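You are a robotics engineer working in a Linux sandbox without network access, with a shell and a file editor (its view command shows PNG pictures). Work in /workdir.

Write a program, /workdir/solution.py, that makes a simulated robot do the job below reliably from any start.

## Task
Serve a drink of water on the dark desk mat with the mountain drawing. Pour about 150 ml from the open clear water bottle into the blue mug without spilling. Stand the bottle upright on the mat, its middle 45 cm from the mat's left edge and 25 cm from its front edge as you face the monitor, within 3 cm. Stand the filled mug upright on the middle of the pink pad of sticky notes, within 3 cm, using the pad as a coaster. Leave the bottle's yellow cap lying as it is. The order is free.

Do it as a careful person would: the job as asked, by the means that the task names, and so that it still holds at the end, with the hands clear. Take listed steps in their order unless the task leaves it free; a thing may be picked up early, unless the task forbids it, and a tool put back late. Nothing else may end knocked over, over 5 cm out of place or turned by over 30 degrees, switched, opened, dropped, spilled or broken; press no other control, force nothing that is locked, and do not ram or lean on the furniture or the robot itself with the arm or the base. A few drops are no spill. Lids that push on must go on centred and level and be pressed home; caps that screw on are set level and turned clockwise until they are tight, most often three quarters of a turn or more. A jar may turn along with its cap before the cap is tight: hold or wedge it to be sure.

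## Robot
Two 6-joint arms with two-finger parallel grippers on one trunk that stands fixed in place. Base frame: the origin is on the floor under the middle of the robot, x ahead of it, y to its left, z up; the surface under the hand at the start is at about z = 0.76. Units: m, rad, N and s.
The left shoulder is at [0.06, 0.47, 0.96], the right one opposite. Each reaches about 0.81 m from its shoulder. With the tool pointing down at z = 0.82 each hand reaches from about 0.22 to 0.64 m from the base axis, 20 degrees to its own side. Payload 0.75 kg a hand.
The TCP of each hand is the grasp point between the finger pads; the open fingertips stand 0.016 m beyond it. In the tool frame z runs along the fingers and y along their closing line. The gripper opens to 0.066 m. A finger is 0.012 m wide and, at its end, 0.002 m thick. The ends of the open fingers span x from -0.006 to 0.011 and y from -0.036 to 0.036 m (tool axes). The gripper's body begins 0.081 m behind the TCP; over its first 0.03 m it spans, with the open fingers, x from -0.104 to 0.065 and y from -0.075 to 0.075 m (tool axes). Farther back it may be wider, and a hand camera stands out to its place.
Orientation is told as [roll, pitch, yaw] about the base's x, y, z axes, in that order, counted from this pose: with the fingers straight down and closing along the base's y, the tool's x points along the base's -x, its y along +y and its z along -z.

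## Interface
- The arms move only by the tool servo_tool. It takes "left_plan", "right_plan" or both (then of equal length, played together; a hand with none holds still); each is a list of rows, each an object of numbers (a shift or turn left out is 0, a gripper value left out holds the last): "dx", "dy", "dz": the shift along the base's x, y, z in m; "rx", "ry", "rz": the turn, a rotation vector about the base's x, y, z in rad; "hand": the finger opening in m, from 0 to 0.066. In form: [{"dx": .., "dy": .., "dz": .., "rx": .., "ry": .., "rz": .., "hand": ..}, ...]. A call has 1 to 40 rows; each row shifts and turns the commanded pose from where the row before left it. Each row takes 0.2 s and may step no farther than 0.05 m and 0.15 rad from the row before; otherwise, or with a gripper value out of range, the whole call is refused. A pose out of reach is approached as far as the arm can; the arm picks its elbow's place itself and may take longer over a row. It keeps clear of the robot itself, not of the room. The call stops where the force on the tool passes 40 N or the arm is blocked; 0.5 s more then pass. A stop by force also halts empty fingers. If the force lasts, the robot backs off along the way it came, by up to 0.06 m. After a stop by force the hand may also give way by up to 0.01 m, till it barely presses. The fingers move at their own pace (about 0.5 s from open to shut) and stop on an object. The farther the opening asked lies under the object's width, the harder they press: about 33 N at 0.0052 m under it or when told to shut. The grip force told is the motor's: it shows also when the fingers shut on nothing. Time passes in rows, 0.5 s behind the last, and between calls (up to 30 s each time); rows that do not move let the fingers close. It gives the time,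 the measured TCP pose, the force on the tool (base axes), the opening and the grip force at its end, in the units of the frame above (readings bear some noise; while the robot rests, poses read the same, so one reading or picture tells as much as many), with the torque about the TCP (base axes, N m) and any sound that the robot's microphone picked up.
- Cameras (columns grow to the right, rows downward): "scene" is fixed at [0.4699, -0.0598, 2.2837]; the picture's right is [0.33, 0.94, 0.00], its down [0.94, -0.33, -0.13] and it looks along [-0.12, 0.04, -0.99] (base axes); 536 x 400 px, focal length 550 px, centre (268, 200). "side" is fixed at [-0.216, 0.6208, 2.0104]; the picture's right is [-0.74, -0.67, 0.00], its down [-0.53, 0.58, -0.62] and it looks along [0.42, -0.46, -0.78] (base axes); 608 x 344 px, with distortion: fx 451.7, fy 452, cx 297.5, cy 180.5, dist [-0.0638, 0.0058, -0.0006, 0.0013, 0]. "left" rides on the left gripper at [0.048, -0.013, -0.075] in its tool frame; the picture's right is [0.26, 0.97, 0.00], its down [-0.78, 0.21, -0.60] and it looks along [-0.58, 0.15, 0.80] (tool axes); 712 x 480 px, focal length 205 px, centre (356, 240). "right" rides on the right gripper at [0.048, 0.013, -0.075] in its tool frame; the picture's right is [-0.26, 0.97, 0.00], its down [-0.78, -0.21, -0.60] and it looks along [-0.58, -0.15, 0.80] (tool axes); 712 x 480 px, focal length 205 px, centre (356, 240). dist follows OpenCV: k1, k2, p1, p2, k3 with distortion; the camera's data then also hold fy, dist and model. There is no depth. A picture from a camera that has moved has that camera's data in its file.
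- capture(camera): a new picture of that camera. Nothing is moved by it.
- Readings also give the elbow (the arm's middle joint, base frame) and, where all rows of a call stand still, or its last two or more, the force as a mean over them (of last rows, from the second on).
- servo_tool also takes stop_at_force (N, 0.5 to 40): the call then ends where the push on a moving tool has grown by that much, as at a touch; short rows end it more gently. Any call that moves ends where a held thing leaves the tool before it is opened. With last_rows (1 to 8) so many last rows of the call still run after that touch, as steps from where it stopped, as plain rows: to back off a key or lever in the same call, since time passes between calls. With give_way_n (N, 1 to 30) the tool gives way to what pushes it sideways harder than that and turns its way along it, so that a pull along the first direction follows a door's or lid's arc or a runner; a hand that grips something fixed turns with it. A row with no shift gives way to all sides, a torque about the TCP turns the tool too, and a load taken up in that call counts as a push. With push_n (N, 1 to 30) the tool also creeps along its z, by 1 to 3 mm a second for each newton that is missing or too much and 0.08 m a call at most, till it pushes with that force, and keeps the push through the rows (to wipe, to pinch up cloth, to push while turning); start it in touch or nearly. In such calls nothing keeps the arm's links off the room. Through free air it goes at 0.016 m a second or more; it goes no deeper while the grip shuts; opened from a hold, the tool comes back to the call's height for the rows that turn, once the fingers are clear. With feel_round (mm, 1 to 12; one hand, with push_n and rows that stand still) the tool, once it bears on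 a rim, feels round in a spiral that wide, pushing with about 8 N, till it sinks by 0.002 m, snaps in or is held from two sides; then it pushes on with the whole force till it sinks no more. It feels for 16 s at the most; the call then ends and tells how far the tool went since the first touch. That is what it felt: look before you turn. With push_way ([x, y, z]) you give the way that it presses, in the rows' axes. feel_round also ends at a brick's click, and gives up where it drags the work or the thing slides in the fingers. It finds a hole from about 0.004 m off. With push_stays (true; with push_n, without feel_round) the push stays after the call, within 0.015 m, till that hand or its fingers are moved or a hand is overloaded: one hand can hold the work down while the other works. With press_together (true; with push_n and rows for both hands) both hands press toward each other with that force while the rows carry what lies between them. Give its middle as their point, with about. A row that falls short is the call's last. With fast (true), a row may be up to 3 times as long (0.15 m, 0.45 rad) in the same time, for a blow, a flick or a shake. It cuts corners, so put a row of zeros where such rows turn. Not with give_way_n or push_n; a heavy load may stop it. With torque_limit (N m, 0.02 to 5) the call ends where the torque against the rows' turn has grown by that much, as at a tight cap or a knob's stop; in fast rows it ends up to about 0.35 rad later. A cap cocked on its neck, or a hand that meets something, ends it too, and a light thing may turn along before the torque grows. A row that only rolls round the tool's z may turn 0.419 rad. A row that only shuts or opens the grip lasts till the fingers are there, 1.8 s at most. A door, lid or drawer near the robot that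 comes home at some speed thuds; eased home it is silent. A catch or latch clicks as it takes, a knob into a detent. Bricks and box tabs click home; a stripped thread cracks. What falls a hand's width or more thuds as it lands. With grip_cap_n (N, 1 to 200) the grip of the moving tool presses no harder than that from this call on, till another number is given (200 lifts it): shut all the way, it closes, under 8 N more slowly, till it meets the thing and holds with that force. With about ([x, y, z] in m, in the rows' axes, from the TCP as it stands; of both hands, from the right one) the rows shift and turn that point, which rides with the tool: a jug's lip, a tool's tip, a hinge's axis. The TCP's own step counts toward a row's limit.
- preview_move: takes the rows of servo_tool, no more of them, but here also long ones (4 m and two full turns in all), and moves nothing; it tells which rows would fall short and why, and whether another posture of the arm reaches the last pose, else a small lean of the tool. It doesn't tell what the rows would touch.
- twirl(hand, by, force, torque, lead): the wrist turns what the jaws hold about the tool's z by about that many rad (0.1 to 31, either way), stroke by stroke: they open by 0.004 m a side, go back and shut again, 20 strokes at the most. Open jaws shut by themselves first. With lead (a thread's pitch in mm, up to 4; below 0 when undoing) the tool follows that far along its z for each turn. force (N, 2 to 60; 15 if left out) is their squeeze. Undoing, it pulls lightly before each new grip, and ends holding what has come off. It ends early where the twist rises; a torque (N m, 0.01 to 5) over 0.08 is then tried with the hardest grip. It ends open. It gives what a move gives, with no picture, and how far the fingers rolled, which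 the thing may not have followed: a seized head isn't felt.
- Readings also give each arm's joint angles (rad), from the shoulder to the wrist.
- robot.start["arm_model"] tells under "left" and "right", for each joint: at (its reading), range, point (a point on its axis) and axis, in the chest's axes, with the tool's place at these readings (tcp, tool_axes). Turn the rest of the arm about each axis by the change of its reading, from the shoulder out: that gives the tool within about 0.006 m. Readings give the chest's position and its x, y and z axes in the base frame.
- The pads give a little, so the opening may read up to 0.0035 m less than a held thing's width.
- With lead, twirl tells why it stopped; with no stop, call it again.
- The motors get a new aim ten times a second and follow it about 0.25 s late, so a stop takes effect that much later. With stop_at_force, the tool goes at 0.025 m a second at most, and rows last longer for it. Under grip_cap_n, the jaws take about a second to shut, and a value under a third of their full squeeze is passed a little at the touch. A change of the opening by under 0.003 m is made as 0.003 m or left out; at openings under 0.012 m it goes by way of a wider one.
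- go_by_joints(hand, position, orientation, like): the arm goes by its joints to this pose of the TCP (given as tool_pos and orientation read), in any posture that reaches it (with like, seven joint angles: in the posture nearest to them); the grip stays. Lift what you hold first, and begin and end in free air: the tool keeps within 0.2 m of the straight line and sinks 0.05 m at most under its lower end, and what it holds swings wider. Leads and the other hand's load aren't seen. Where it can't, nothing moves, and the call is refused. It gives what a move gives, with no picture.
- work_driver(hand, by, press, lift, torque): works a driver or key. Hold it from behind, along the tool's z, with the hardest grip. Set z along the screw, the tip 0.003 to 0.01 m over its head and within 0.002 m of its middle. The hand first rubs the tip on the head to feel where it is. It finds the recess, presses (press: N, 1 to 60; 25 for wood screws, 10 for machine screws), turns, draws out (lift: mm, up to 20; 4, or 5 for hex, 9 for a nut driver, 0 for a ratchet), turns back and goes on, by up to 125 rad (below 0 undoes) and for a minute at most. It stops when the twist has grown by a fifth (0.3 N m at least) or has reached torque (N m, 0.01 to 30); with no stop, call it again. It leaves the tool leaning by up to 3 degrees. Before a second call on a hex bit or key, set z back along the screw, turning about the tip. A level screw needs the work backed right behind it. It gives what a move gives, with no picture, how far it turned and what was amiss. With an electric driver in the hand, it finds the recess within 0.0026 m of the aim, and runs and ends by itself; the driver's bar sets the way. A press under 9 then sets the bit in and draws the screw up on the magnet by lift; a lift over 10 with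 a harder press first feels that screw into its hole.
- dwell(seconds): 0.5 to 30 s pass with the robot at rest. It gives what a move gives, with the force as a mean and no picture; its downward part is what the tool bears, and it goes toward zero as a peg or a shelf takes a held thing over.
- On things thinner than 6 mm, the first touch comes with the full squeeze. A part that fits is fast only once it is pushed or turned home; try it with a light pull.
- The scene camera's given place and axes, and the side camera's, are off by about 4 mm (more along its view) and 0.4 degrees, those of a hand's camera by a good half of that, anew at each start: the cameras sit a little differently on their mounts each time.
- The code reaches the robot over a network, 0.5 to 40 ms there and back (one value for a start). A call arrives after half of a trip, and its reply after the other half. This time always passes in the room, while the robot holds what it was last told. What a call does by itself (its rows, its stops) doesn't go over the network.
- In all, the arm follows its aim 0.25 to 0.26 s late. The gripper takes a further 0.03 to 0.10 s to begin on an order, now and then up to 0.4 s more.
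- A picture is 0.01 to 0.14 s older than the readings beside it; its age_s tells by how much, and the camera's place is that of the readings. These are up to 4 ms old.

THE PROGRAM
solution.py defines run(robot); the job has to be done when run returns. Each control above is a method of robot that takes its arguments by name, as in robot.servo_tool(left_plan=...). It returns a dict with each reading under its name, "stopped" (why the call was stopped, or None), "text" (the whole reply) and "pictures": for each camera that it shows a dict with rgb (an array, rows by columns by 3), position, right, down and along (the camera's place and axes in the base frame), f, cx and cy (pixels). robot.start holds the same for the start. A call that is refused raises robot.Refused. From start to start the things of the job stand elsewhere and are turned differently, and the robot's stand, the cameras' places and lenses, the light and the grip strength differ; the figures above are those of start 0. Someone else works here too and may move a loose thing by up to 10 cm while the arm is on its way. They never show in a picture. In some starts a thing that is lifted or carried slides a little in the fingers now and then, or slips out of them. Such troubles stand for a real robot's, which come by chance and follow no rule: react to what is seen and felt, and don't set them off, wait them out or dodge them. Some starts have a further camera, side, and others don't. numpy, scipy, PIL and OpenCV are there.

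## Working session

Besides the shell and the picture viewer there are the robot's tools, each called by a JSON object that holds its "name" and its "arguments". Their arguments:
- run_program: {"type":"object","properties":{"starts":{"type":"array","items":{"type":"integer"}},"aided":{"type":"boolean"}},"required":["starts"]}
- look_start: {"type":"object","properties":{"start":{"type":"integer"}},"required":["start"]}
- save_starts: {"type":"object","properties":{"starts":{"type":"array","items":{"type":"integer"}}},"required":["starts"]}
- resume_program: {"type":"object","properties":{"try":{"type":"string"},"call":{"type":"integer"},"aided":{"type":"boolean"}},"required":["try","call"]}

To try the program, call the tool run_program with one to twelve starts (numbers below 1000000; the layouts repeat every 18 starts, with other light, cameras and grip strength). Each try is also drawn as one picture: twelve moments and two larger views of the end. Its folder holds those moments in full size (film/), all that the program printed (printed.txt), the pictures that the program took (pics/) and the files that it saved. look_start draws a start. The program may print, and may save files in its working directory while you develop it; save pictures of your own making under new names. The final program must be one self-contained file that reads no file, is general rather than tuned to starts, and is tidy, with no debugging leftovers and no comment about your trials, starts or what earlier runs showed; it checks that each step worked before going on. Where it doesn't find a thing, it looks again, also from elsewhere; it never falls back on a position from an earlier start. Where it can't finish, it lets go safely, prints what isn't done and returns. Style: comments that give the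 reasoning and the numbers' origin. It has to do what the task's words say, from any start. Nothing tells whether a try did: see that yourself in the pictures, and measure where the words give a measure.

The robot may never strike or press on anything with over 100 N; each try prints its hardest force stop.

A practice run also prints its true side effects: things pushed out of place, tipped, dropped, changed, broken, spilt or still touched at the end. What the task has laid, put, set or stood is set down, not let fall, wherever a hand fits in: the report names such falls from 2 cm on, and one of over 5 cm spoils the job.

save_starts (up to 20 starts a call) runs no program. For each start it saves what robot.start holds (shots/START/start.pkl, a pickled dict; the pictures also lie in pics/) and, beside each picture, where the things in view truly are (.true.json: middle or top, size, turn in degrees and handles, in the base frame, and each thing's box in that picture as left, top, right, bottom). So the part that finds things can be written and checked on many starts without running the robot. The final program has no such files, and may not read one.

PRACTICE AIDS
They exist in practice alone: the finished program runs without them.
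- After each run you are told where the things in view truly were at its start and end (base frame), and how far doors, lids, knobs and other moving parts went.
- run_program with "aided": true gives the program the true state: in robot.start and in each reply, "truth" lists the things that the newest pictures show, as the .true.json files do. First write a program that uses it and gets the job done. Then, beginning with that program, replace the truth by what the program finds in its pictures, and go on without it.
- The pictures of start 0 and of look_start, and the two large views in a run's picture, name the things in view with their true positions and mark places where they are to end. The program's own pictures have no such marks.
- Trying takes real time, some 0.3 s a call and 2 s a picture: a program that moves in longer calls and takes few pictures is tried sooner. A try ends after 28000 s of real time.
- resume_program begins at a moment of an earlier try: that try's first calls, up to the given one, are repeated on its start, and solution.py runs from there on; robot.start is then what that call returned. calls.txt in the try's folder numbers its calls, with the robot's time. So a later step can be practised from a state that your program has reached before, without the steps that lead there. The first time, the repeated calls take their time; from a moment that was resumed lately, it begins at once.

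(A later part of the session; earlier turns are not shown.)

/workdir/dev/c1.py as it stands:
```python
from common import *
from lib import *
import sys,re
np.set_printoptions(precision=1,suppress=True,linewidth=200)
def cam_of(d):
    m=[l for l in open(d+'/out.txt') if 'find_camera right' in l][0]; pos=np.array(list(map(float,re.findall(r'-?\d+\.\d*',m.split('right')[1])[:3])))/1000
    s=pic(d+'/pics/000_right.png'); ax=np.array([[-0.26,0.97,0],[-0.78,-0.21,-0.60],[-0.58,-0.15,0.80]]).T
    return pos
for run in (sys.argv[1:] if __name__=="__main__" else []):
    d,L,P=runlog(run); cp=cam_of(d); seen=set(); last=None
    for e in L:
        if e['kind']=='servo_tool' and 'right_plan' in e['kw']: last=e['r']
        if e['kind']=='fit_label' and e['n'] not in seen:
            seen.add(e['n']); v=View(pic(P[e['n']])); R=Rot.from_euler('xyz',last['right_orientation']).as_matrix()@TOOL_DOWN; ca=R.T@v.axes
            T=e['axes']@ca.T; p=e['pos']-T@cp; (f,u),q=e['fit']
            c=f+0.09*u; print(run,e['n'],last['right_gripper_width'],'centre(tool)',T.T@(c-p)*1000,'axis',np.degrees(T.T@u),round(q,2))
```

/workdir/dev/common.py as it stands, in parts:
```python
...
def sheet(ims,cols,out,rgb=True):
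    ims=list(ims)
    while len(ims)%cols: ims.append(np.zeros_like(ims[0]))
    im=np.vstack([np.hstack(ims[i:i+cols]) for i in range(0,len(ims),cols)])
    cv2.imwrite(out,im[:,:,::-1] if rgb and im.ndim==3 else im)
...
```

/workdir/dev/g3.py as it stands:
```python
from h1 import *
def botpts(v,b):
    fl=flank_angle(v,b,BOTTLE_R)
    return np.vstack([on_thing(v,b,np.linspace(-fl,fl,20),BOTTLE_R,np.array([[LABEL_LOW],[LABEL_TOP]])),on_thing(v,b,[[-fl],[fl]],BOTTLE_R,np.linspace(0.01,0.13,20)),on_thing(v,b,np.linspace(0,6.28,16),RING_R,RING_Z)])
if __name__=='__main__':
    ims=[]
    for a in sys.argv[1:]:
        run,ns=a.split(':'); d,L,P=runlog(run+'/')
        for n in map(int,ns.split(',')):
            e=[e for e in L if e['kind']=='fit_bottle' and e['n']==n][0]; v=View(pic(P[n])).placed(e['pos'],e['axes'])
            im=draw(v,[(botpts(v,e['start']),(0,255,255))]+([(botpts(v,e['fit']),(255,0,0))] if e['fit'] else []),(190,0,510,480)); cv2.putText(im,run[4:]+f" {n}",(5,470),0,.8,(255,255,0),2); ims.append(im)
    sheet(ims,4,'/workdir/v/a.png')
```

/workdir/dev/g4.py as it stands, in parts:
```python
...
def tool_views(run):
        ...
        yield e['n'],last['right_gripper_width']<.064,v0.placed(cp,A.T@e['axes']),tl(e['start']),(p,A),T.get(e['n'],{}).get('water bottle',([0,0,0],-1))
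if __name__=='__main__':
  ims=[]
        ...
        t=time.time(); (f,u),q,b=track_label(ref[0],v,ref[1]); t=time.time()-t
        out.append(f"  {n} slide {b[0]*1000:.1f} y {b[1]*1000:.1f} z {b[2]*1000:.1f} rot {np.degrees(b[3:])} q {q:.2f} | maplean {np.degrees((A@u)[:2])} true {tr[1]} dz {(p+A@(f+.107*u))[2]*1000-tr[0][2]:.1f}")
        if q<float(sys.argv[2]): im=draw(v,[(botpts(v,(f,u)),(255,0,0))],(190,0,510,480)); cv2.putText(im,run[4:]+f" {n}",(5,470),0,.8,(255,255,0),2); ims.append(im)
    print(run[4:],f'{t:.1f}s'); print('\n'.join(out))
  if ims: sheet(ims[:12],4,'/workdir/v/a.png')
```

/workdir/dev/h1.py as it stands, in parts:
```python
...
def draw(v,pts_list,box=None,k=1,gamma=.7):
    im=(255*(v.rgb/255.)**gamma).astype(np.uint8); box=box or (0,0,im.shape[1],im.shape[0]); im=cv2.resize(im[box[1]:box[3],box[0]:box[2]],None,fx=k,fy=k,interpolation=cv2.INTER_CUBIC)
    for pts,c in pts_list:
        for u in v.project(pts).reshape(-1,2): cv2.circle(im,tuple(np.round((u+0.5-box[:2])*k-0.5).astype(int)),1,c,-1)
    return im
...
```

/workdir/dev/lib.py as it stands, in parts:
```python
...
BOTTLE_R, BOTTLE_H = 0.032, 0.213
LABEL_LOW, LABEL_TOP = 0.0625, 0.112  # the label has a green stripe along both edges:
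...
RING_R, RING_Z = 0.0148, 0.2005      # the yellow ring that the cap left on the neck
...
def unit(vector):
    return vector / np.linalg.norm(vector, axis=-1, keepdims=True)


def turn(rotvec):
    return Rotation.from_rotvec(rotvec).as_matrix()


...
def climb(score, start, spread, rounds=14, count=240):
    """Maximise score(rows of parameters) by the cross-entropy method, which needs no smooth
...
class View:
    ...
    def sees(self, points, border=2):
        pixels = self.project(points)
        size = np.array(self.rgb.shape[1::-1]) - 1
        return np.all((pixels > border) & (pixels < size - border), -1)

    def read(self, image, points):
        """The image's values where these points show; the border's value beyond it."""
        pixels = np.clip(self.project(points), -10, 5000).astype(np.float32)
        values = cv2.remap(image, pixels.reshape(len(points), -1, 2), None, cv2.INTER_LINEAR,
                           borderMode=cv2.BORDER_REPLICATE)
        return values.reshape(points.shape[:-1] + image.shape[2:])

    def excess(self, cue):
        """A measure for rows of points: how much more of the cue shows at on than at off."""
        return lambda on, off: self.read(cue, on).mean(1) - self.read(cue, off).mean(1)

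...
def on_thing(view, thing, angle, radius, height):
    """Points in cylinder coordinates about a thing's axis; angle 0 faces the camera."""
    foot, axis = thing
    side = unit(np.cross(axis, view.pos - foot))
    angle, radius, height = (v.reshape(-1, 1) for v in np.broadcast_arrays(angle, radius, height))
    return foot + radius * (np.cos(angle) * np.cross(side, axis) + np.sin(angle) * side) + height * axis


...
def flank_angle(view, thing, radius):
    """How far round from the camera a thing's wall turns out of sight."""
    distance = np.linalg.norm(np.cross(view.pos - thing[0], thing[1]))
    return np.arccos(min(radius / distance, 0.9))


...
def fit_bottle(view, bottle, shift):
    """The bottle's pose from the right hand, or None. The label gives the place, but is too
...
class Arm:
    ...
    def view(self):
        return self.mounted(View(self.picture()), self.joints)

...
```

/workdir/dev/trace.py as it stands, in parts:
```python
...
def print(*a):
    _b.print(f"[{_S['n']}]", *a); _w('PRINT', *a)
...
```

```bash
cd /workdir/dev && cat > g5.py <<'EOF'
from g4 import *
def track_label(before, after, bottle, W=dict(red=1,green=1,ring=1)):
    foot, axis = bottle
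    rows, columns = 36, 20
    around = np.linspace(-0.8, 0.8, columns) * flank_angle(before, bottle, BOTTLE_R)
    label = on_thing(before, bottle, around, BOTTLE_R, np.linspace(LABEL_LOW - 0.002, LABEL_TOP + 0.002, rows)[:, None])
    on, off = (on_thing(before, bottle, np.linspace(0, 2 * np.pi, 40, endpoint=False), r, RING_Z) for r in (RING_R, RING_R + np.array([[-0.005], [0.004]])))
    ways = np.eye(6); ways[0,:3] = -axis; ways[3,3:] = axis
    moved = lambda at, tries: at @ turn(tries[:, 3:]).transpose(0, 2, 1) + tries[:, None, :3]
    def pattern(view, image, points):
        values = np.where(view.sees(points)[..., None], view.read(image, points), np.nan).reshape(len(points), rows, columns, 2)
        steps = [np.diff(values, axis=k).reshape(len(points), -1) for k in (1, 2)]
        return unit(np.nan_to_num(np.tanh(np.hstack(steps) / 0.15)) + 1e-6)
    best = np.array([0.015, 0, 0, 0, 0, 0.0]); prior=np.array([1,.002,.003,.06,.15,.03])
    for blur, spread in ((3.0, (0.015, 0.001, 0.001, 0.02, 0.08, 0.01)), (1.5, (0.001, 0.0005, 0.001, 0.02, 0.02, 0.01))):
        old, new = (cv2.GaussianBlur(cv2.merge([view.red*W['red'], view.green*W['green']]), (0, 0), blur) for view in (before, after))
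        known = pattern(before, old, label[None])[0]
        def score(tries):
            t = tries @ ways
            return pattern(after, new, moved(label, t)) @ known + W['ring']*after.excess(after.yellow)(moved(on, t), moved(off, t)) - 0.01*np.sum((tries/prior)**2,1)
        best, quality = climb(score, best, spread, 12, 400)
    b = best @ ways
    return (turn(b[3:]) @ foot + b[:3], turn(b[3:]) @ axis), quality, best
if __name__=='__main__':
  ims=[]
  for run in sum((runs(a) for a in sys.argv[2:]),[]):
    ref=None; out=[]
    for n,held,v,prior,(p,A),tr in tool_views(run):
        if not held: last=(v,prior); ref=None; continue
        if ref is None: ref=(last[0],fit_bottle(last[0],last[1],.004)); ref0=ref[1]
        if ref[1] is None: continue
        t=time.time(); (f,u),q,b=track_label(ref[0],v,ref[1]); t=time.time()-t
        out.append(f"  {n} slide {b[0]*1000:.1f} y {b[1]*1000:.1f} z {b[2]*1000:.1f} rot {np.degrees(b[3:])} q {q:.2f} | maplean {np.degrees((A@u)[:2])} true {tr[1]} dz {(p+A@(f+.107*u))[2]*1000-tr[0][2]:.1f}")
        if b[0]>float(sys.argv[1]) or q<.5: im=draw(v,[(botpts(v,(f,u)),(255,0,0))],(190,0,510,480)); cv2.putText(im,run[4:]+f" {n}",(5,470),0,.8,(255,255,0),2); ims.append(im)
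    print(run[4:],f'{t:.1f}s'); print('\n'.join(out))
  if ims: sheet(ims[:12],4,'/workdir/v/a.png')
EOF
python g5.py 0.005 008_start11 008_start14 008_start15 008_start26 008_start3 008_start7 007_start10 007_start12 007_start2
```

```text
start11 0.8s
  66 slide 18.4 y -1.6 z -0.5 rot [ 2.3 -4.5  1.5] q 0.78 | maplean [ 1.2 -3.8] true 4 dz -0.1
  73 slide 28.2 y -1.7 z -3.6 rot [  1.3 -10.4  -0.4] q 0.75 | maplean [-6.5 -3.1] true 7 dz -0.9
  112 slide 40.3 y -0.6 z 0.3 rot [ 3.  -5.1  2.5] q 0.38 | maplean [3.5 4.3] true 6 dz -8.2
start14 0.8s
  62 slide -0.2 y 1.9 z -1.8 rot [ 1.4 -1.8 -0.6] q 1.02 | maplean [-1.2  0.2] true 1 dz -0.1
  67 slide 0.1 y 2.2 z -2.0 rot [ 1.8 -1.7 -0.5] q 0.77 | maplean [4.4 1.3] true 4 dz -3.6
  130 slide 0.0 y 2.2 z -2.0 rot [ 1.7 -1.8 -0.5] q 0.85 | maplean [14.3 -0.4] true 14 dz -3.1
  170 slide -1.3 y 1.1 z 0.1 rot [-1.4 -1.2 -1.4] q 1.07 | maplean [-1.2  0.8] true 1 dz 0.2
  175 slide -0.4 y 1.2 z -0.7 rot [-2.1 -1.  -1.2] q 0.99 | maplean [ 0.3 -1. ] true 1 dz -2.6
  201 slide -0.6 y 1.1 z -0.9 rot [-2.7 -1.2 -1.3] q 0.99 | maplean [4.9 3.4] true 6 dz -2.5
  231 slide -0.7 y 1.1 z -0.8 rot [-2.9 -1.1 -1.3] q 0.99 | maplean [11.9  2.3] true 12 dz -2.8
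  249 slide -0.9 y 1.3 z -0.8 rot [-2.6 -1.3 -1.3] q 1.02 | maplean [10.3  0.8] true 10 dz -2.0
start15 0.8s
  62 slide -0.4 y -1.9 z -0.3 rot [-0.8 -0.5 -0.2] q 1.13 | maplean [-0.1 -0.3] true 1 dz 0.9
  69 slide -0.5 y -1.7 z -0.1 rot [-0.1 -0.4 -0.5] q 0.85 | maplean [ 0.3 -0.1] true 1 dz 3.1
  151 slide 2.5 y -0.2 z -4.4 rot [ 1.5 -4.4  1.6] q 0.72 | maplean [-4.4 -2.3] true 3 dz 2.3
start26 0.9s
  74 slide -0.3 y -1.1 z 0.1 rot [-0.3 -0.1 -0.2] q 1.11 | maplean [ 0.1 -0.5] true 1 dz 1.7
  81 slide -0.2 y -1.1 z 0.0 rot [0.4 0.1 0. ] q 1.01 | maplean [-0.1  0.7] true 2 dz 4.2
  159 slide 14.2 y -1.5 z -1.6 rot [-2.  -3.5  0.4] q 0.34 | maplean [-4.5 -0.2] true 7 dz -0.8
start3 0.9s
  61 slide -0.6 y 0.2 z -0.3 rot [ 0.7 -1.1 -0.1] q 1.09 | maplean [-0.4  0.2] true 1 dz -0.3
  66 slide -0.7 y 0.3 z -0.4 rot [-0.  -1.1 -0.3] q 0.70 | maplean [ 1.5 -1.2] true 1 dz -1.5
  140 slide 0.3 y 0.4 z -3.8 rot [-3.5 -2.6  0.1] q 0.64 | maplean [-0.3 -1.5] true 1 dz -1.8
start34 0.8s
  82 slide -0.8 y -2.4 z -0.4 rot [ 0.6 -0.5  0.7] q 1.07 | maplean [ 1.2 -0. ] true 1 dz -1.1
  87 slide -1.1 y -2.4 z -0.2 rot [ 0.8 -0.6  0.9] q 0.91 | maplean [2.7 2.7] true 3 dz -6.8
  171 slide -1.1 y -2.2 z -0.3 rot [ 0.7 -0.7  0.8] q 0.94 | maplean [-0.1 -0.4] true 2 dz -5.6
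start7 1.0s
  70 slide -0.2 y -0.0 z -0.3 rot [ 0.8 -1.5 -0.1] q 0.99 | maplean [-0.8  0. ] true 0 dz 1.0
  75 slide 1.0 y 0.4 z -2.2 rot [ 1.7 -2.2 -0.5] q 0.78 | maplean [-0.2 -1.8] true 2 dz -1.7
  153 slide 1.2 y 0.5 z -3.4 rot [ 5.5 -3.1 -0.2] q 0.64 | maplean [ 1.3 -1.6] true 3 dz -4.6
start10 0.8s
  59 slide -0.8 y -0.7 z 0.4 rot [-0.4 -2.1 -0.1] q 0.96 | maplean [-0.8  0.8] true 0 dz 2.3
  64 slide -0.2 y -0.1 z 0.1 rot [ 0.5 -1.7 -0. ] q 0.74 | maplean [4.3 4.3] true 7 dz 4.1
  144 slide -0.7 y -0.3 z 0.2 rot [ 0.2 -2.3  0.2] q 0.74 | maplean [5.2 4.9] true 8 dz 2.9
start12 0.8s
  30 slide -0.3 y -0.7 z 0.3 rot [-0.2 -0.  -0.2] q 1.07 | maplean [-1.5  0.5] true 0 dz -0.1
  37 slide 5.8 y -1.3 z -0.4 rot [ 2.3 -7.3 -0.4] q 0.50 | maplean [-6.6 -2.6] true 4 dz -2.7
  113 slide 5.7 y -1.2 z -0.3 rot [ 2.2 -7.4 -0.6] q 0.51 | maplean [-6.1 -4.6] true 5 dz -2.0
start2 0.7s
  62 slide 0.1 y 1.4 z -0.1 rot [-0.4 -2.3  0.5] q 1.06 | maplean [-1.9  1.9] true 3 dz -0.5
  67 slide 0.3 y 1.1 z -0.4 rot [-2.3 -2.3  0.9] q 0.93 | maplean [-2.9 -1. ] true 4 dz -3.0
  133 slide 3.2 y -0.4 z 1.9 rot [ 3.  -5.7  2.6] q 0.57 | maplean [-2.1 -4.3] true 2 dz -3.5
```

View /workdir/v/a.png

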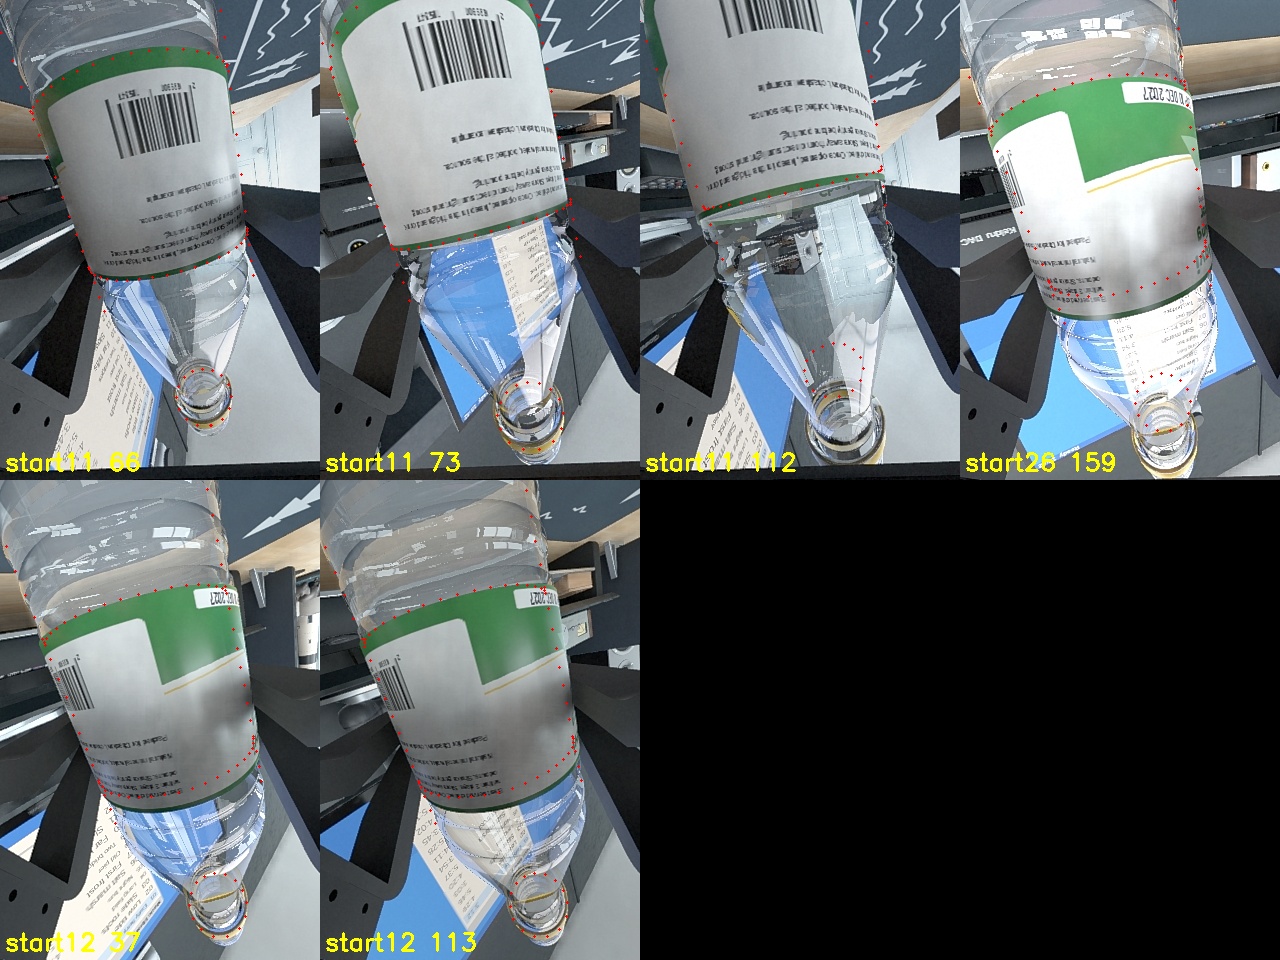

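```bash
cd /workdir/dev && python - <<'EOF'
s=open('g5.py').read()
a=s.index("    best = np.array([0.015"); b=s.index("    b = best @ ways")
s=s[:a]+'''    prior=np.array([1,.003,.008,.1,.25,.03])
    def search(start, blur, spread):
        old, new = (cv2.GaussianBlur(cv2.merge([view.red*W['red'], view.green*W['green']]), (0, 0), blur) for view in (before, after))
        known = pattern(before, old, label[None])[0]
        def score(tries):
            t = tries @ ways
            return pattern(after, new, moved(label, t)) @ known + W['ring']*after.excess(after.yellow)(moved(on, t), moved(off, t)) - 0.01*np.sum((tries/prior)**2,1)
        return climb(score, start, spread, 10, 300)
    fits=[]
    for slid in (0, 0.01, 0.02, 0.035):
        best, q0 = search(np.array([slid, 0, 0, 0, -3*slid, 0]), 4.0, (0.006, 0.001, 0.003, 0.02, 0.06, 0.01))
        fits.append(search(best, 1.5, (0.002, 0.0005, 0.002, 0.02, 0.04, 0.01)))
    if VERB: print('     ',[(round(f[0][0]*1000),round(f[0][2]*1000),round(np.degrees(f[0][4])),round(f[1],2)) for f in fits])
    best, quality = max(fits, key=lambda f: f[1])
'''+s[b:]
s=s.replace("def track_label","VERB=1\ndef track_label",1)
open('g5.py','w').write(s)
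EOF
python g5.py 0.005 008_start11 008_start15 008_start26 008_start3 008_start7 007_start12 007_start2 007_start9
```

```text
      [(6, -6, 3, 0.42), (18, -1, -5, 0.78), (18, 0, -5, 0.79), (18, -1, -5, 0.79)]
      [(0, -2, -4, 0.34), (23, -7, -7, 0.51), (28, -4, -10, 0.77), (28, -4, -10, 0.77)]
      [(-10, 3, -8, 0.3), (-10, 3, -8, 0.3), (34, -3, -16, 0.62), (40, 0, -5, 0.38)]
start11 2.2s
  66 slide 18.4 y -1.6 z -0.5 rot [ 2.3 -4.5  1.5] q 0.79 | maplean [ 1.2 -3.8] true 4 dz -0.0
  73 slide 28.2 y -1.8 z -3.7 rot [  1.  -10.3  -0.4] q 0.77 | maplean [-6.5 -3. ] true 7 dz -0.9
  112 slide 34.2 y -1.9 z -3.2 rot [  0.5 -15.8   0.2] q 0.62 | maplean [ 0.5 -6.3] true 6 dz -1.9
      [(0, 0, -1, 1.14), (0, 0, -1, 1.14), (0, 0, -1, 1.14), (33, -2, -9, 0.2)]
      [(0, 0, 0, 0.85), (0, 0, 0, 0.85), (0, 0, 0, 0.85), (36, 0, -4, 0.21)]
      [(4, -8, -3, 0.9), (4, -8, -3, 0.9), (4, -8, -3, 0.9), (39, -10, -3, 0.19)]
start15 2.3s
  62 slide -0.4 y -1.9 z -0.3 rot [-0.9 -0.6 -0.1] q 1.14 | maplean [-0.1 -0.3] true 1 dz 0.9
  69 slide -0.5 y -1.8 z -0.2 rot [-0.3 -0.4 -0.6] q 0.85 | maplean [ 0.2 -0. ] true 1 dz 3.1
  151 slide 3.7 y -2.1 z -7.8 rot [-2.9 -3.2  0.7] q 0.90 | maplean [-3.7 -1. ] true 3 dz 2.2
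      [(0, 0, 0, 1.11), (0, 0, 0, 1.11), (0, 0, 0, 1.11), (39, -9, 1, 0.21)]
      [(0, 0, 0, 1.01), (0, 0, 0, 1.01), (0, 0, 0, 1.01), (40, -9, 1, 0.25)]
      [(14, -1, -4, 0.35), (12, -9, -7, 0.8), (12, -9, -7, 0.8), (52, -2, 8, 0.15)]
start26 2.4s
  74 slide -0.3 y -1.1 z 0.1 rot [-0.4 -0.1 -0.2] q 1.11 | maplean [ 0.1 -0.5] true 1 dz 1.7
  81 slide -0.1 y -1.2 z -0.0 rot [ 0.1  0.2 -0.1] q 1.01 | maplean [-0.1  0.8] true 2 dz 4.1
  159 slide 12.1 y -1.7 z -8.7 rot [-6.6 -7.4  1.2] q 0.80 | maplean [-8.  -1.9] true 7 dz 2.7
      [(-1, 0, -1, 1.09), (-1, 0, -1, 1.09), (-1, 0, -1, 1.09), (-1, 0, -1, 1.09)]
      [(-1, 0, -1, 0.7), (-1, 0, -1, 0.7), (-1, 0, -1, 0.7), (26, 5, -5, 0.18)]
      [(0, -4, -3, 0.69), (0, -4, -3, 0.69), (0, -4, -2, 0.67), (15, -9, -2, 0.23)]
start3 1.9s
  61 slide -0.6 y 0.1 z -0.3 rot [ 0.6 -1.  -0.2] q 1.09 | maplean [-0.3  0.3] true 1 dz -0.3
  66 slide -0.7 y 0.3 z -0.4 rot [ 0.1 -1.1 -0.4] q 0.70 | maplean [ 1.5 -1.2] true 1 dz -1.5
  140 slide 0.5 y -0.4 z -4.0 rot [-5.7 -2.6 -0.2] q 0.69 | maplean [-0.5 -1.3] true 1 dz -1.9
      [(-1, 0, 0, 1.08), (-1, 0, 0, 1.08), (-1, 0, 0, 1.08), (34, -2, -2, 0.18)]
      [(-1, 0, -1, 0.92), (-1, 0, -1, 0.92), (-1, 0, -1, 0.91), (34, -7, -5, 0.23)]
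      [(-1, 0, -1, 0.95), (-1, 0, -1, 0.95), (-1, 0, -1, 0.95), (17, 3, -8, 0.21)]
start34 2.2s
  82 slide -0.9 y -2.5 z -0.4 rot [ 0.7 -0.5  0.7] q 1.08 | maplean [ 1.2 -0. ] true 1 dz -1.1
  87 slide -1.0 y -2.4 z -0.3 rot [ 0.9 -0.6  0.9] q 0.92 | maplean [2.8 2.8] true 3 dz -6.8
  171 slide -1.1 y -2.3 z -0.3 rot [ 0.6 -0.7  0.8] q 0.95 | maplean [-0.1 -0.3] true 2 dz -5.6
      [(0, 0, -1, 0.99), (0, 0, -1, 0.99), (0, 0, -1, 0.99), (0, 0, -1, 0.99)]
      [(1, -2, -2, 0.79), (1, -2, -2, 0.79), (1, -2, -2, 0.79), (41, 4, -10, 0.28)]
      [(1, -3, -3, 0.67), (1, -3, -3, 0.67), (1, -3, -3, 0.67), (41, 4, -12, 0.24)]
start7 2.6s
  70 slide -0.1 y 0.1 z -0.4 rot [ 0.9 -1.5 -0.1] q 0.99 | maplean [-0.7  0. ] true 0 dz 0.9
  75 slide 1.1 y 0.4 z -2.3 rot [ 1.7 -2.1 -0.4] q 0.79 | maplean [-0.1 -1.7] true 2 dz -1.8
  153 slide 1.3 y 0.7 z -3.4 rot [ 6.1 -3.  -0.2] q 0.67 | maplean [ 1.4 -1.5] true 3 dz -4.6
      [(0, 0, 0, 1.07), (0, 0, 0, 1.07), (0, 0, 0, 1.07), (1, 2, -2, 0.42)]
      [(6, 0, -7, 0.51), (6, 0, -7, 0.5), (6, 0, -7, 0.51), (32, -3, -5, 0.18)]
      [(6, 0, -7, 0.52), (6, 0, -7, 0.52), (5, 0, -8, 0.52), (38, -4, -6, 0.16)]
start12 2.3s
  30 slide -0.3 y -0.7 z 0.3 rot [-0.5  0.  -0.3] q 1.07 | maplean [-1.5  0.5] true 0 dz -0.1
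  37 slide 5.8 y -1.1 z -0.4 rot [ 2.9 -7.3 -0.4] q 0.51 | maplean [-6.6 -2.7] true 4 dz -2.7
  113 slide 5.8 y -0.6 z -0.4 rot [ 3.3 -7.4 -0.4] q 0.52 | maplean [-5.9 -4.7] true 5 dz -2.0
      [(0, 0, -2, 1.06), (0, 0, -2, 1.06), (0, 0, -2, 1.06), (14, 3, -8, 0.3)]
      [(0, -1, -2, 0.93), (0, 0, -2, 0.93), (0, -1, -2, 0.93), (0, -1, -2, 0.93)]
      [(3, 2, -6, 0.58), (3, 2, -6, 0.59), (3, -3, -9, 0.59), (3, -3, -8, 0.58)]
start2 2.4s
  62 slide 0.1 y 1.4 z -0.1 rot [-0.3 -2.3  0.5] q 1.06 | maplean [-1.9  2. ] true 3 dz -0.5
  67 slide 0.4 y 1.1 z -0.5 rot [-2.7 -2.2  0.9] q 0.93 | maplean [-2.9 -1. ] true 4 dz -3.1
  133 slide 2.6 y 2.5 z -2.9 rot [ 4.6 -8.6  1.4] q 0.59 | maplean [-4.2 -6.5] true 2 dz -1.8
      [(0, -1, 0, 1.05), (0, 0, 0, 1.05), (0, 0, 0, 1.05), (43, 1, -7, 0.23)]
      [(2, -4, -2, 0.96), (2, -4, -2, 0.96), (14, 2, -9, 0.26), (45, -1, -8, 0.19)]
      [(2, -4, -2, 0.95), (2, -4, -2, 0.95), (14, -2, -6, 0.32), (43, 2, -11, 0.2)]
start9 2.6s
  59 slide -0.2 y -1.5 z -0.4 rot [-0.3  0.1  0.4] q 1.05 | maplean [-0.3  1.1] true 1 dz 0.7
  64 slide 2.0 y -1.2 z -4.0 rot [ 2.2 -2.3  0.8] q 0.96 | maplean [-1.8 -1.6] true 2 dz -0.3
  142 slide 2.0 y -1.4 z -4.1 rot [ 2.  -2.2  0.8] q 0.95 | maplean [-1.7 -0.2] true 2 dz -0.2
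```

View /workdir/v/a.png

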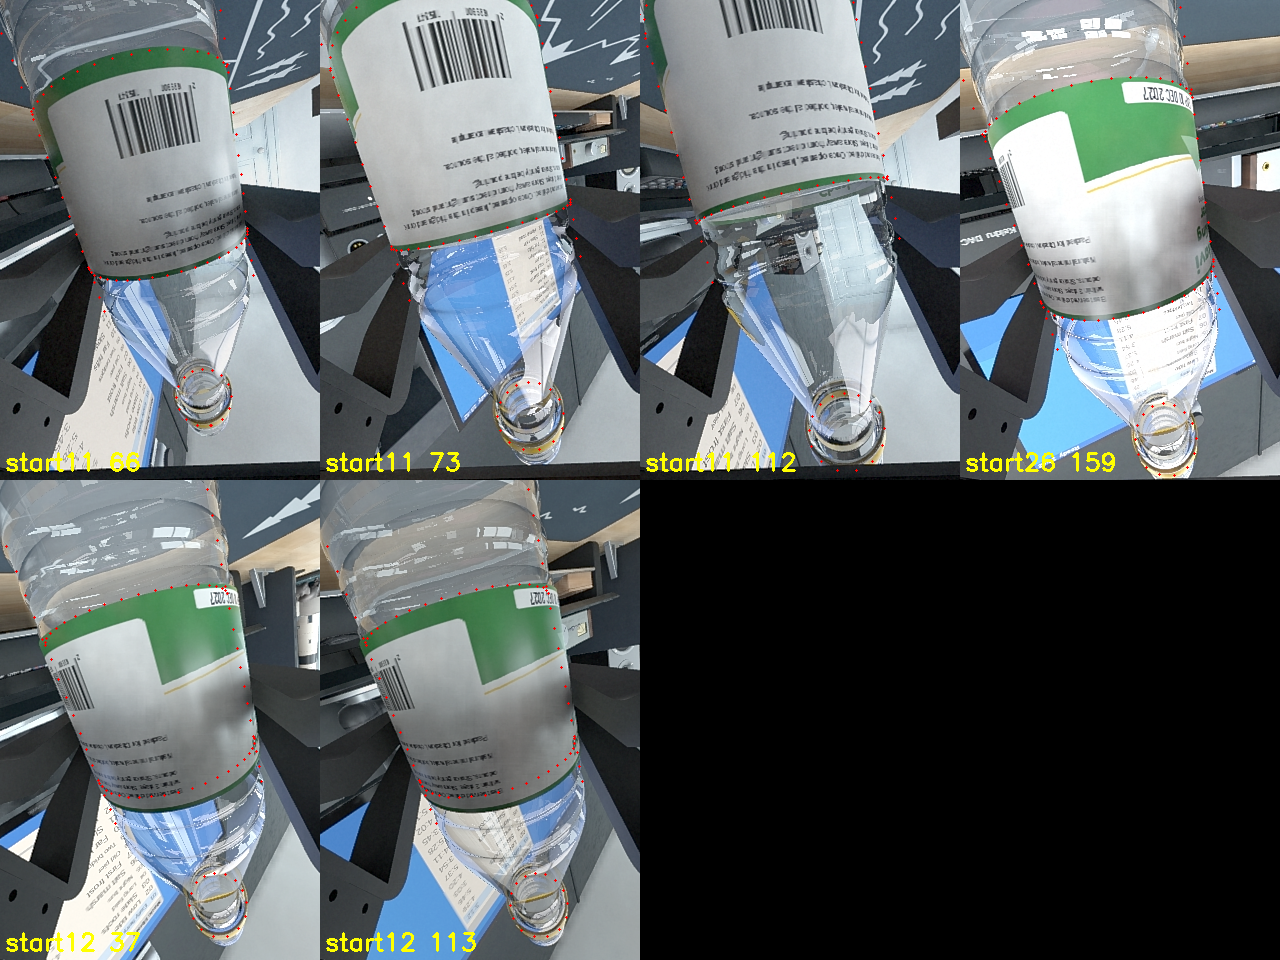

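```bash
cd /workdir/dev && python - <<'EOF'
s=open('g5.py').read()
s=s.replace("for slid in (0, 0.01, 0.02, 0.035):","for slid, z in [(s,z) for s in (0, 0.008, 0.018, 0.032) for z in (0,-0.007)]:").replace("np.array([slid, 0, 0, 0, -3*slid, 0]), 4.0, (0.006, 0.001, 0.003,","np.array([slid, 0, z, 0, -5*slid, 0]), 3.0, (0.004, 0.001, 0.002,")
open('g5.py','w').write(s)
EOF
python g5.py 0.0015 008_start11 008_start26 007_start12 007_start2 008_start7| cut -c1-200
```

```text
      [(2, -1, 2, 0.38), (6, -6, 3, 0.42), (18, -1, -5, 0.78), (6, -6, 3, 0.42), (18, 0, -5, 0.78), (18, 0, -5, 0.79), (32, 4, -12, 0.27), (31, 0, -9, 0.28)]
      [(-4, 5, -8, 0.33), (3, -5, -3, 0.35), (28, -4, -10, 0.77), (28, -4, -10, 0.77), (28, -4, -10, 0.77), (28, -4, -10, 0.77), (28, -4, -10, 0.77), (28, -4, -10, 0.77)]
      [(-10, 3, -8, 0.3), (-10, 3, -8, 0.3), (-10, 3, -8, 0.3), (1, -3, -6, 0.25), (34, -2, -16, 0.48), (30, -3, -14, 0.4), (34, -3, -16, 0.62), (34, -3, -16, 0.62)]
start11 5.1s
  66 slide 18.4 y -1.7 z -0.4 rot [ 2.1 -4.6  1.5] q 0.79 | maplean [ 1.1 -3.8] true 4 dz -0.0
  73 slide 28.2 y -1.9 z -3.6 rot [  0.9 -10.4  -0.4] q 0.77 | maplean [-6.5 -3. ] true 7 dz -0.9
  112 slide 34.2 y -1.8 z -3.1 rot [  0.6 -15.9   0.3] q 0.62 | maplean [ 0.6 -6.3] true 6 dz -2.0
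      [(0, 0, 0, 1.11), (0, 0, 0, 1.11), (0, 0, 0, 1.11), (0, 0, 0, 1.12), (0, 0, 0, 1.11), (0, 0, 0, 1.11), (39, -9, 1, 0.21), (39, -9, 1, 0.21)]
      [(0, 0, 0, 1.01), (0, 0, 0, 1.01), (0, 0, 0, 1.01), (0, 0, 0, 1.01), (0, 0, 0, 1.01), (0, 0, 0, 1.01), (40, -9, 1, 0.25), (35, -7, -7, 0.22)]
      [(-2, -9, 6, 0.23), (0, -10, -4, 0.42), (12, -8, -7, 0.76), (12, -9, -7, 0.8), (12, -8, -8, 0.78), (12, -9, -7, 0.8), (12, -8, -8, 0.79), (12, -8, -8, 0.77)]
start26 4.6s
  74 slide -0.3 y -1.1 z 0.1 rot [-0.4 -0.1 -0.2] q 1.12 | maplean [ 0.1 -0.5] true 1 dz 1.7
  81 slide -0.1 y -1.2 z 0.0 rot [-0.1  0.2 -0.1] q 1.01 | maplean [-0.1  0.8] true 2 dz 4.1
  159 slide 12.1 y -1.6 z -8.6 rot [-6.1 -7.5  1.2] q 0.80 | maplean [-8.1 -2. ] true 7 dz 2.7
      [(0, 0, 0, 1.07), (0, 0, 0, 1.07), (0, 0, 0, 1.07), (0, 0, 0, 1.07), (0, 0, 0, 1.07), (0, 0, 0, 1.07), (0, 0, 0, 1.07), (41, -3, -10, 0.19)]
      [(6, 0, -7, 0.51), (8, -6, -4, 0.68), (7, -6, -4, 0.65), (8, -6, -4, 0.68), (6, 0, -7, 0.51), (8, -6, -4, 0.68), (35, 4, -11, 0.16), (16, -12, -2, 0.36)]
      [(5, 0, -8, 0.52), (7, -6, -4, 0.68), (7, -5, -4, 0.68), (7, -5, -5, 0.68), (6, 0, -7, 0.52), (7, -6, -4, 0.68), (39, -4, -6, 0.16), (8, -7, -4, 0.61)]
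start12 5.0s
  30 slide -0.2 y -0.7 z 0.3 rot [-0.4  0.  -0.2] q 1.07 | maplean [-1.5  0.5] true 0 dz -0.1
  37 slide 7.8 y 1.1 z -6.3 rot [ 5.1 -4.1  0.7] q 0.68 | maplean [-3.5 -1. ] true 4 dz -2.8
  113 slide 7.1 y 0.5 z -5.5 rot [ 4.5 -4.5  0.3] q 0.68 | maplean [-3.4 -3.1] true 5 dz -1.7
      [(0, 0, -2, 1.06), (0, 0, -2, 1.06), (0, 0, -2, 1.06), (0, 0, -2, 1.06), (14, 3, -7, 0.3), (16, -11, 0, 0.3), (38, 4, -16, 0.27), (38, 4, -16, 0.26)]
      [(0, -1, -2, 0.93), (0, 0, -2, 0.93), (0, -1, -2, 0.93), (0, -1, -2, 0.93), (0, -1, -2, 0.93), (24, -11, -2, 0.22), (41, 5, -11, 0.27), (24, -11, -2, 0.22)]
      [(3, -3, -9, 0.59), (3, -3, -9, 0.59), (3, -3, -9, 0.59), (3, -3, -9, 0.59), (17, 9, -6, 0.23), (20, -6, -5, 0.2), (33, 0, -12, 0.16), (28, -7, -6, 0.2)]
start2 4.6s
  62 slide 0.1 y 1.4 z -0.1 rot [-0.3 -2.3  0.5] q 1.06 | maplean [-1.9  1.9] true 3 dz -0.5
  67 slide 0.4 y 1.1 z -0.5 rot [-2.6 -2.3  0.8] q 0.93 | maplean [-3. -1.] true 4 dz -3.1
  133 slide 2.6 y 2.5 z -2.8 rot [ 4.6 -8.5  1.4] q 0.59 | maplean [-4.2 -6.4] true 2 dz -1.8
      [(0, 0, -1, 0.99), (0, 0, -1, 0.99), (0, 0, -1, 0.99), (0, 0, -1, 0.99), (0, 0, -2, 0.99), (0, 0, -2, 0.99), (0, 0, -1, 0.99), (0, -1, -1, 0.98)]
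      [(1, -2, -2, 0.79), (1, -2, -2, 0.79), (1, -2, -2, 0.79), (1, -2, -2, 0.79), (1, -2, -2, 0.79), (1, -2, -2, 0.79), (41, 4, -10, 0.28), (25, -6, -5, 0.16)]
      [(1, -3, -3, 0.67), (1, -3, -3, 0.67), (1, -3, -3, 0.67), (1, -3, -3, 0.67), (19, -4, 0, 0.17), (1, -3, -3, 0.67), (41, 4, -12, 0.24), (38, -8, -2, 0.2)]
start7 5.1s
  70 slide -0.1 y 0.0 z -0.4 rot [ 1.  -1.5 -0. ] q 0.99 | maplean [-0.7 -0. ] true 0 dz 1.0
  75 slide 1.0 y 0.4 z -2.2 rot [ 1.9 -2.2 -0.4] q 0.79 | maplean [-0.2 -1.8] true 2 dz -1.7
  153 slide 1.3 y 0.7 z -3.5 rot [ 6.1 -3.  -0.2] q 0.67 | maplean [ 1.4 -1.6] true 3 dz -4.6
```

View /workdir/v/a.png

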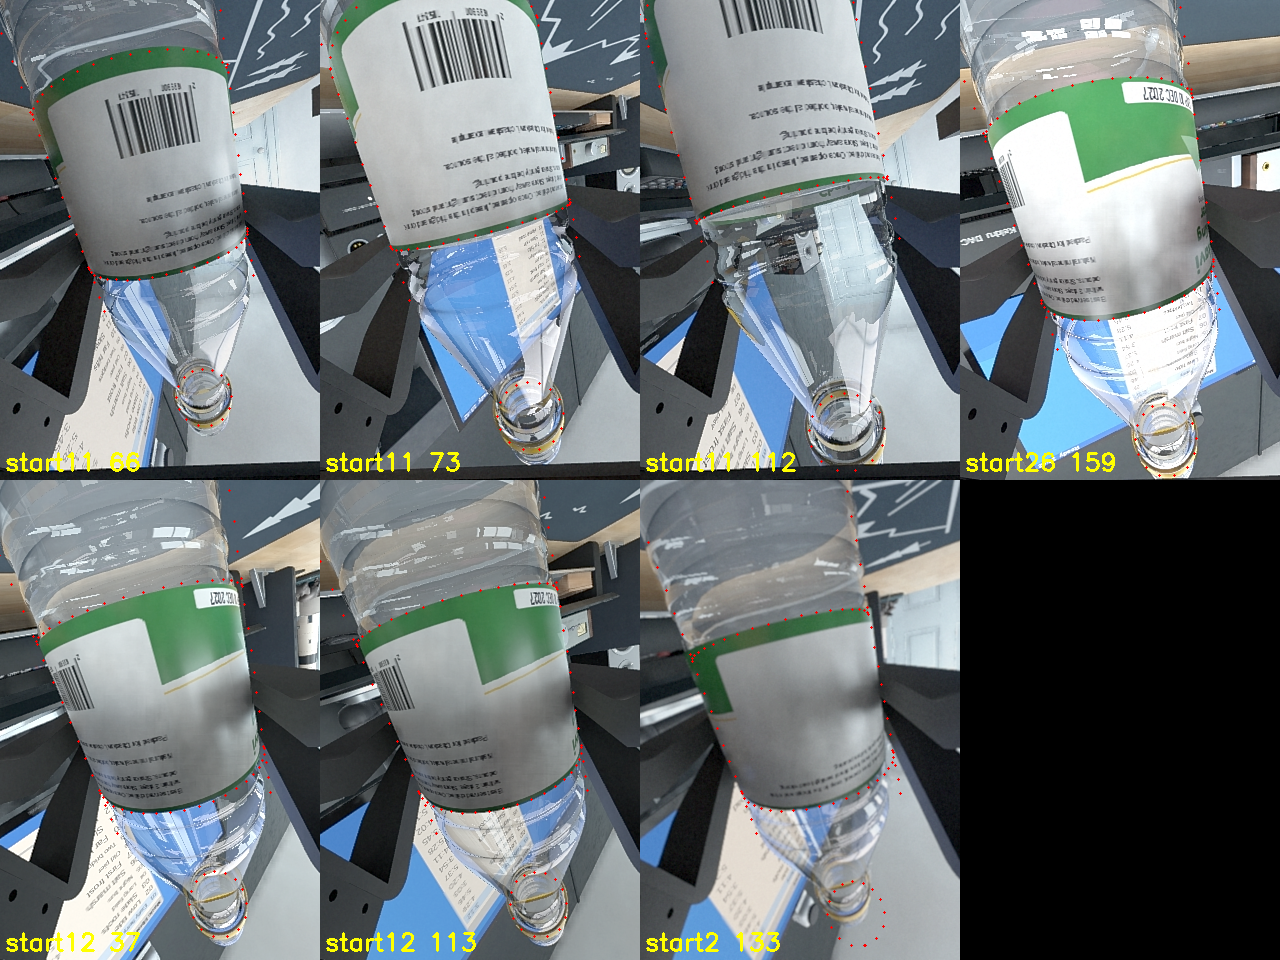

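```bash
cd /workdir && ls && wc -l src/*.py dev/*.py && cat build.sh && cat dev/ed.py
```

```text
build.sh
dev
pics
runs
shots
solution.py
src
start0
summ.py
v
   529 src/p1_vision.py
   420 src/p2_plan.py
   640 src/p3_job.py
    52 dev/arm.py
    14 dev/b1.py
    54 dev/b2.py
    26 dev/b3.py
    16 dev/c1.py
    23 dev/c2.py
    24 dev/common.py
    39 dev/e2.py
    63 dev/e3.py
     3 dev/ed.py
     8 dev/f1.py
    50 dev/f2.py
    20 dev/f3.py
     6 dev/g1.py
    16 dev/g2.py
    12 dev/g3.py
    42 dev/g4.py
    43 dev/g5.py
    30 dev/h1.py
    10 dev/h2.py
    16 dev/h3.py
    12 dev/h4.py
    22 dev/h5.py
    15 dev/h6.py
    18 dev/j1.py
    12 dev/kin.py
  1589 dev/lib.py
    11 dev/m1.py
    98 dev/mock.py
    15 dev/p1.py
    26 dev/p2.py
    86 dev/reg.py
    16 dev/s1.py
    10 dev/show.py
    24 dev/t1.py
    20 dev/t10.py
    14 dev/t2.py
    24 dev/t3.py
     8 dev/t4.py
    30 dev/t5.py
     7 dev/t6.py
    37 dev/t7.py
    17 dev/t8.py
    29 dev/t9.py
    88 dev/trace.py
     8 dev/v1.py
    26 dev/w1.py
  4418 total
#!/bin/sh
# build.sh [clean]
cd /workdir
cat src/p1_vision.py src/p2_plan.py src/p3_job.py > dev/lib.py
if [ "$1" = clean ]; then cp dev/lib.py solution.py; else cat dev/lib.py dev/trace.py > solution.py; fi
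python -c "import ast,sys; ast.parse(open('solution.py').read())" && wc -l solution.py
def sub(path, old, new):
    path='/workdir/'+path; s=open(path).read(); assert s.count(old)==1,(path,old[:60],s.count(old)); open(path,'w').write(s.replace(old,new))
J='src/p3_job.py'; P='src/p2_plan.py'; V='src/p1_vision.py'; T='dev/trace.py'
```

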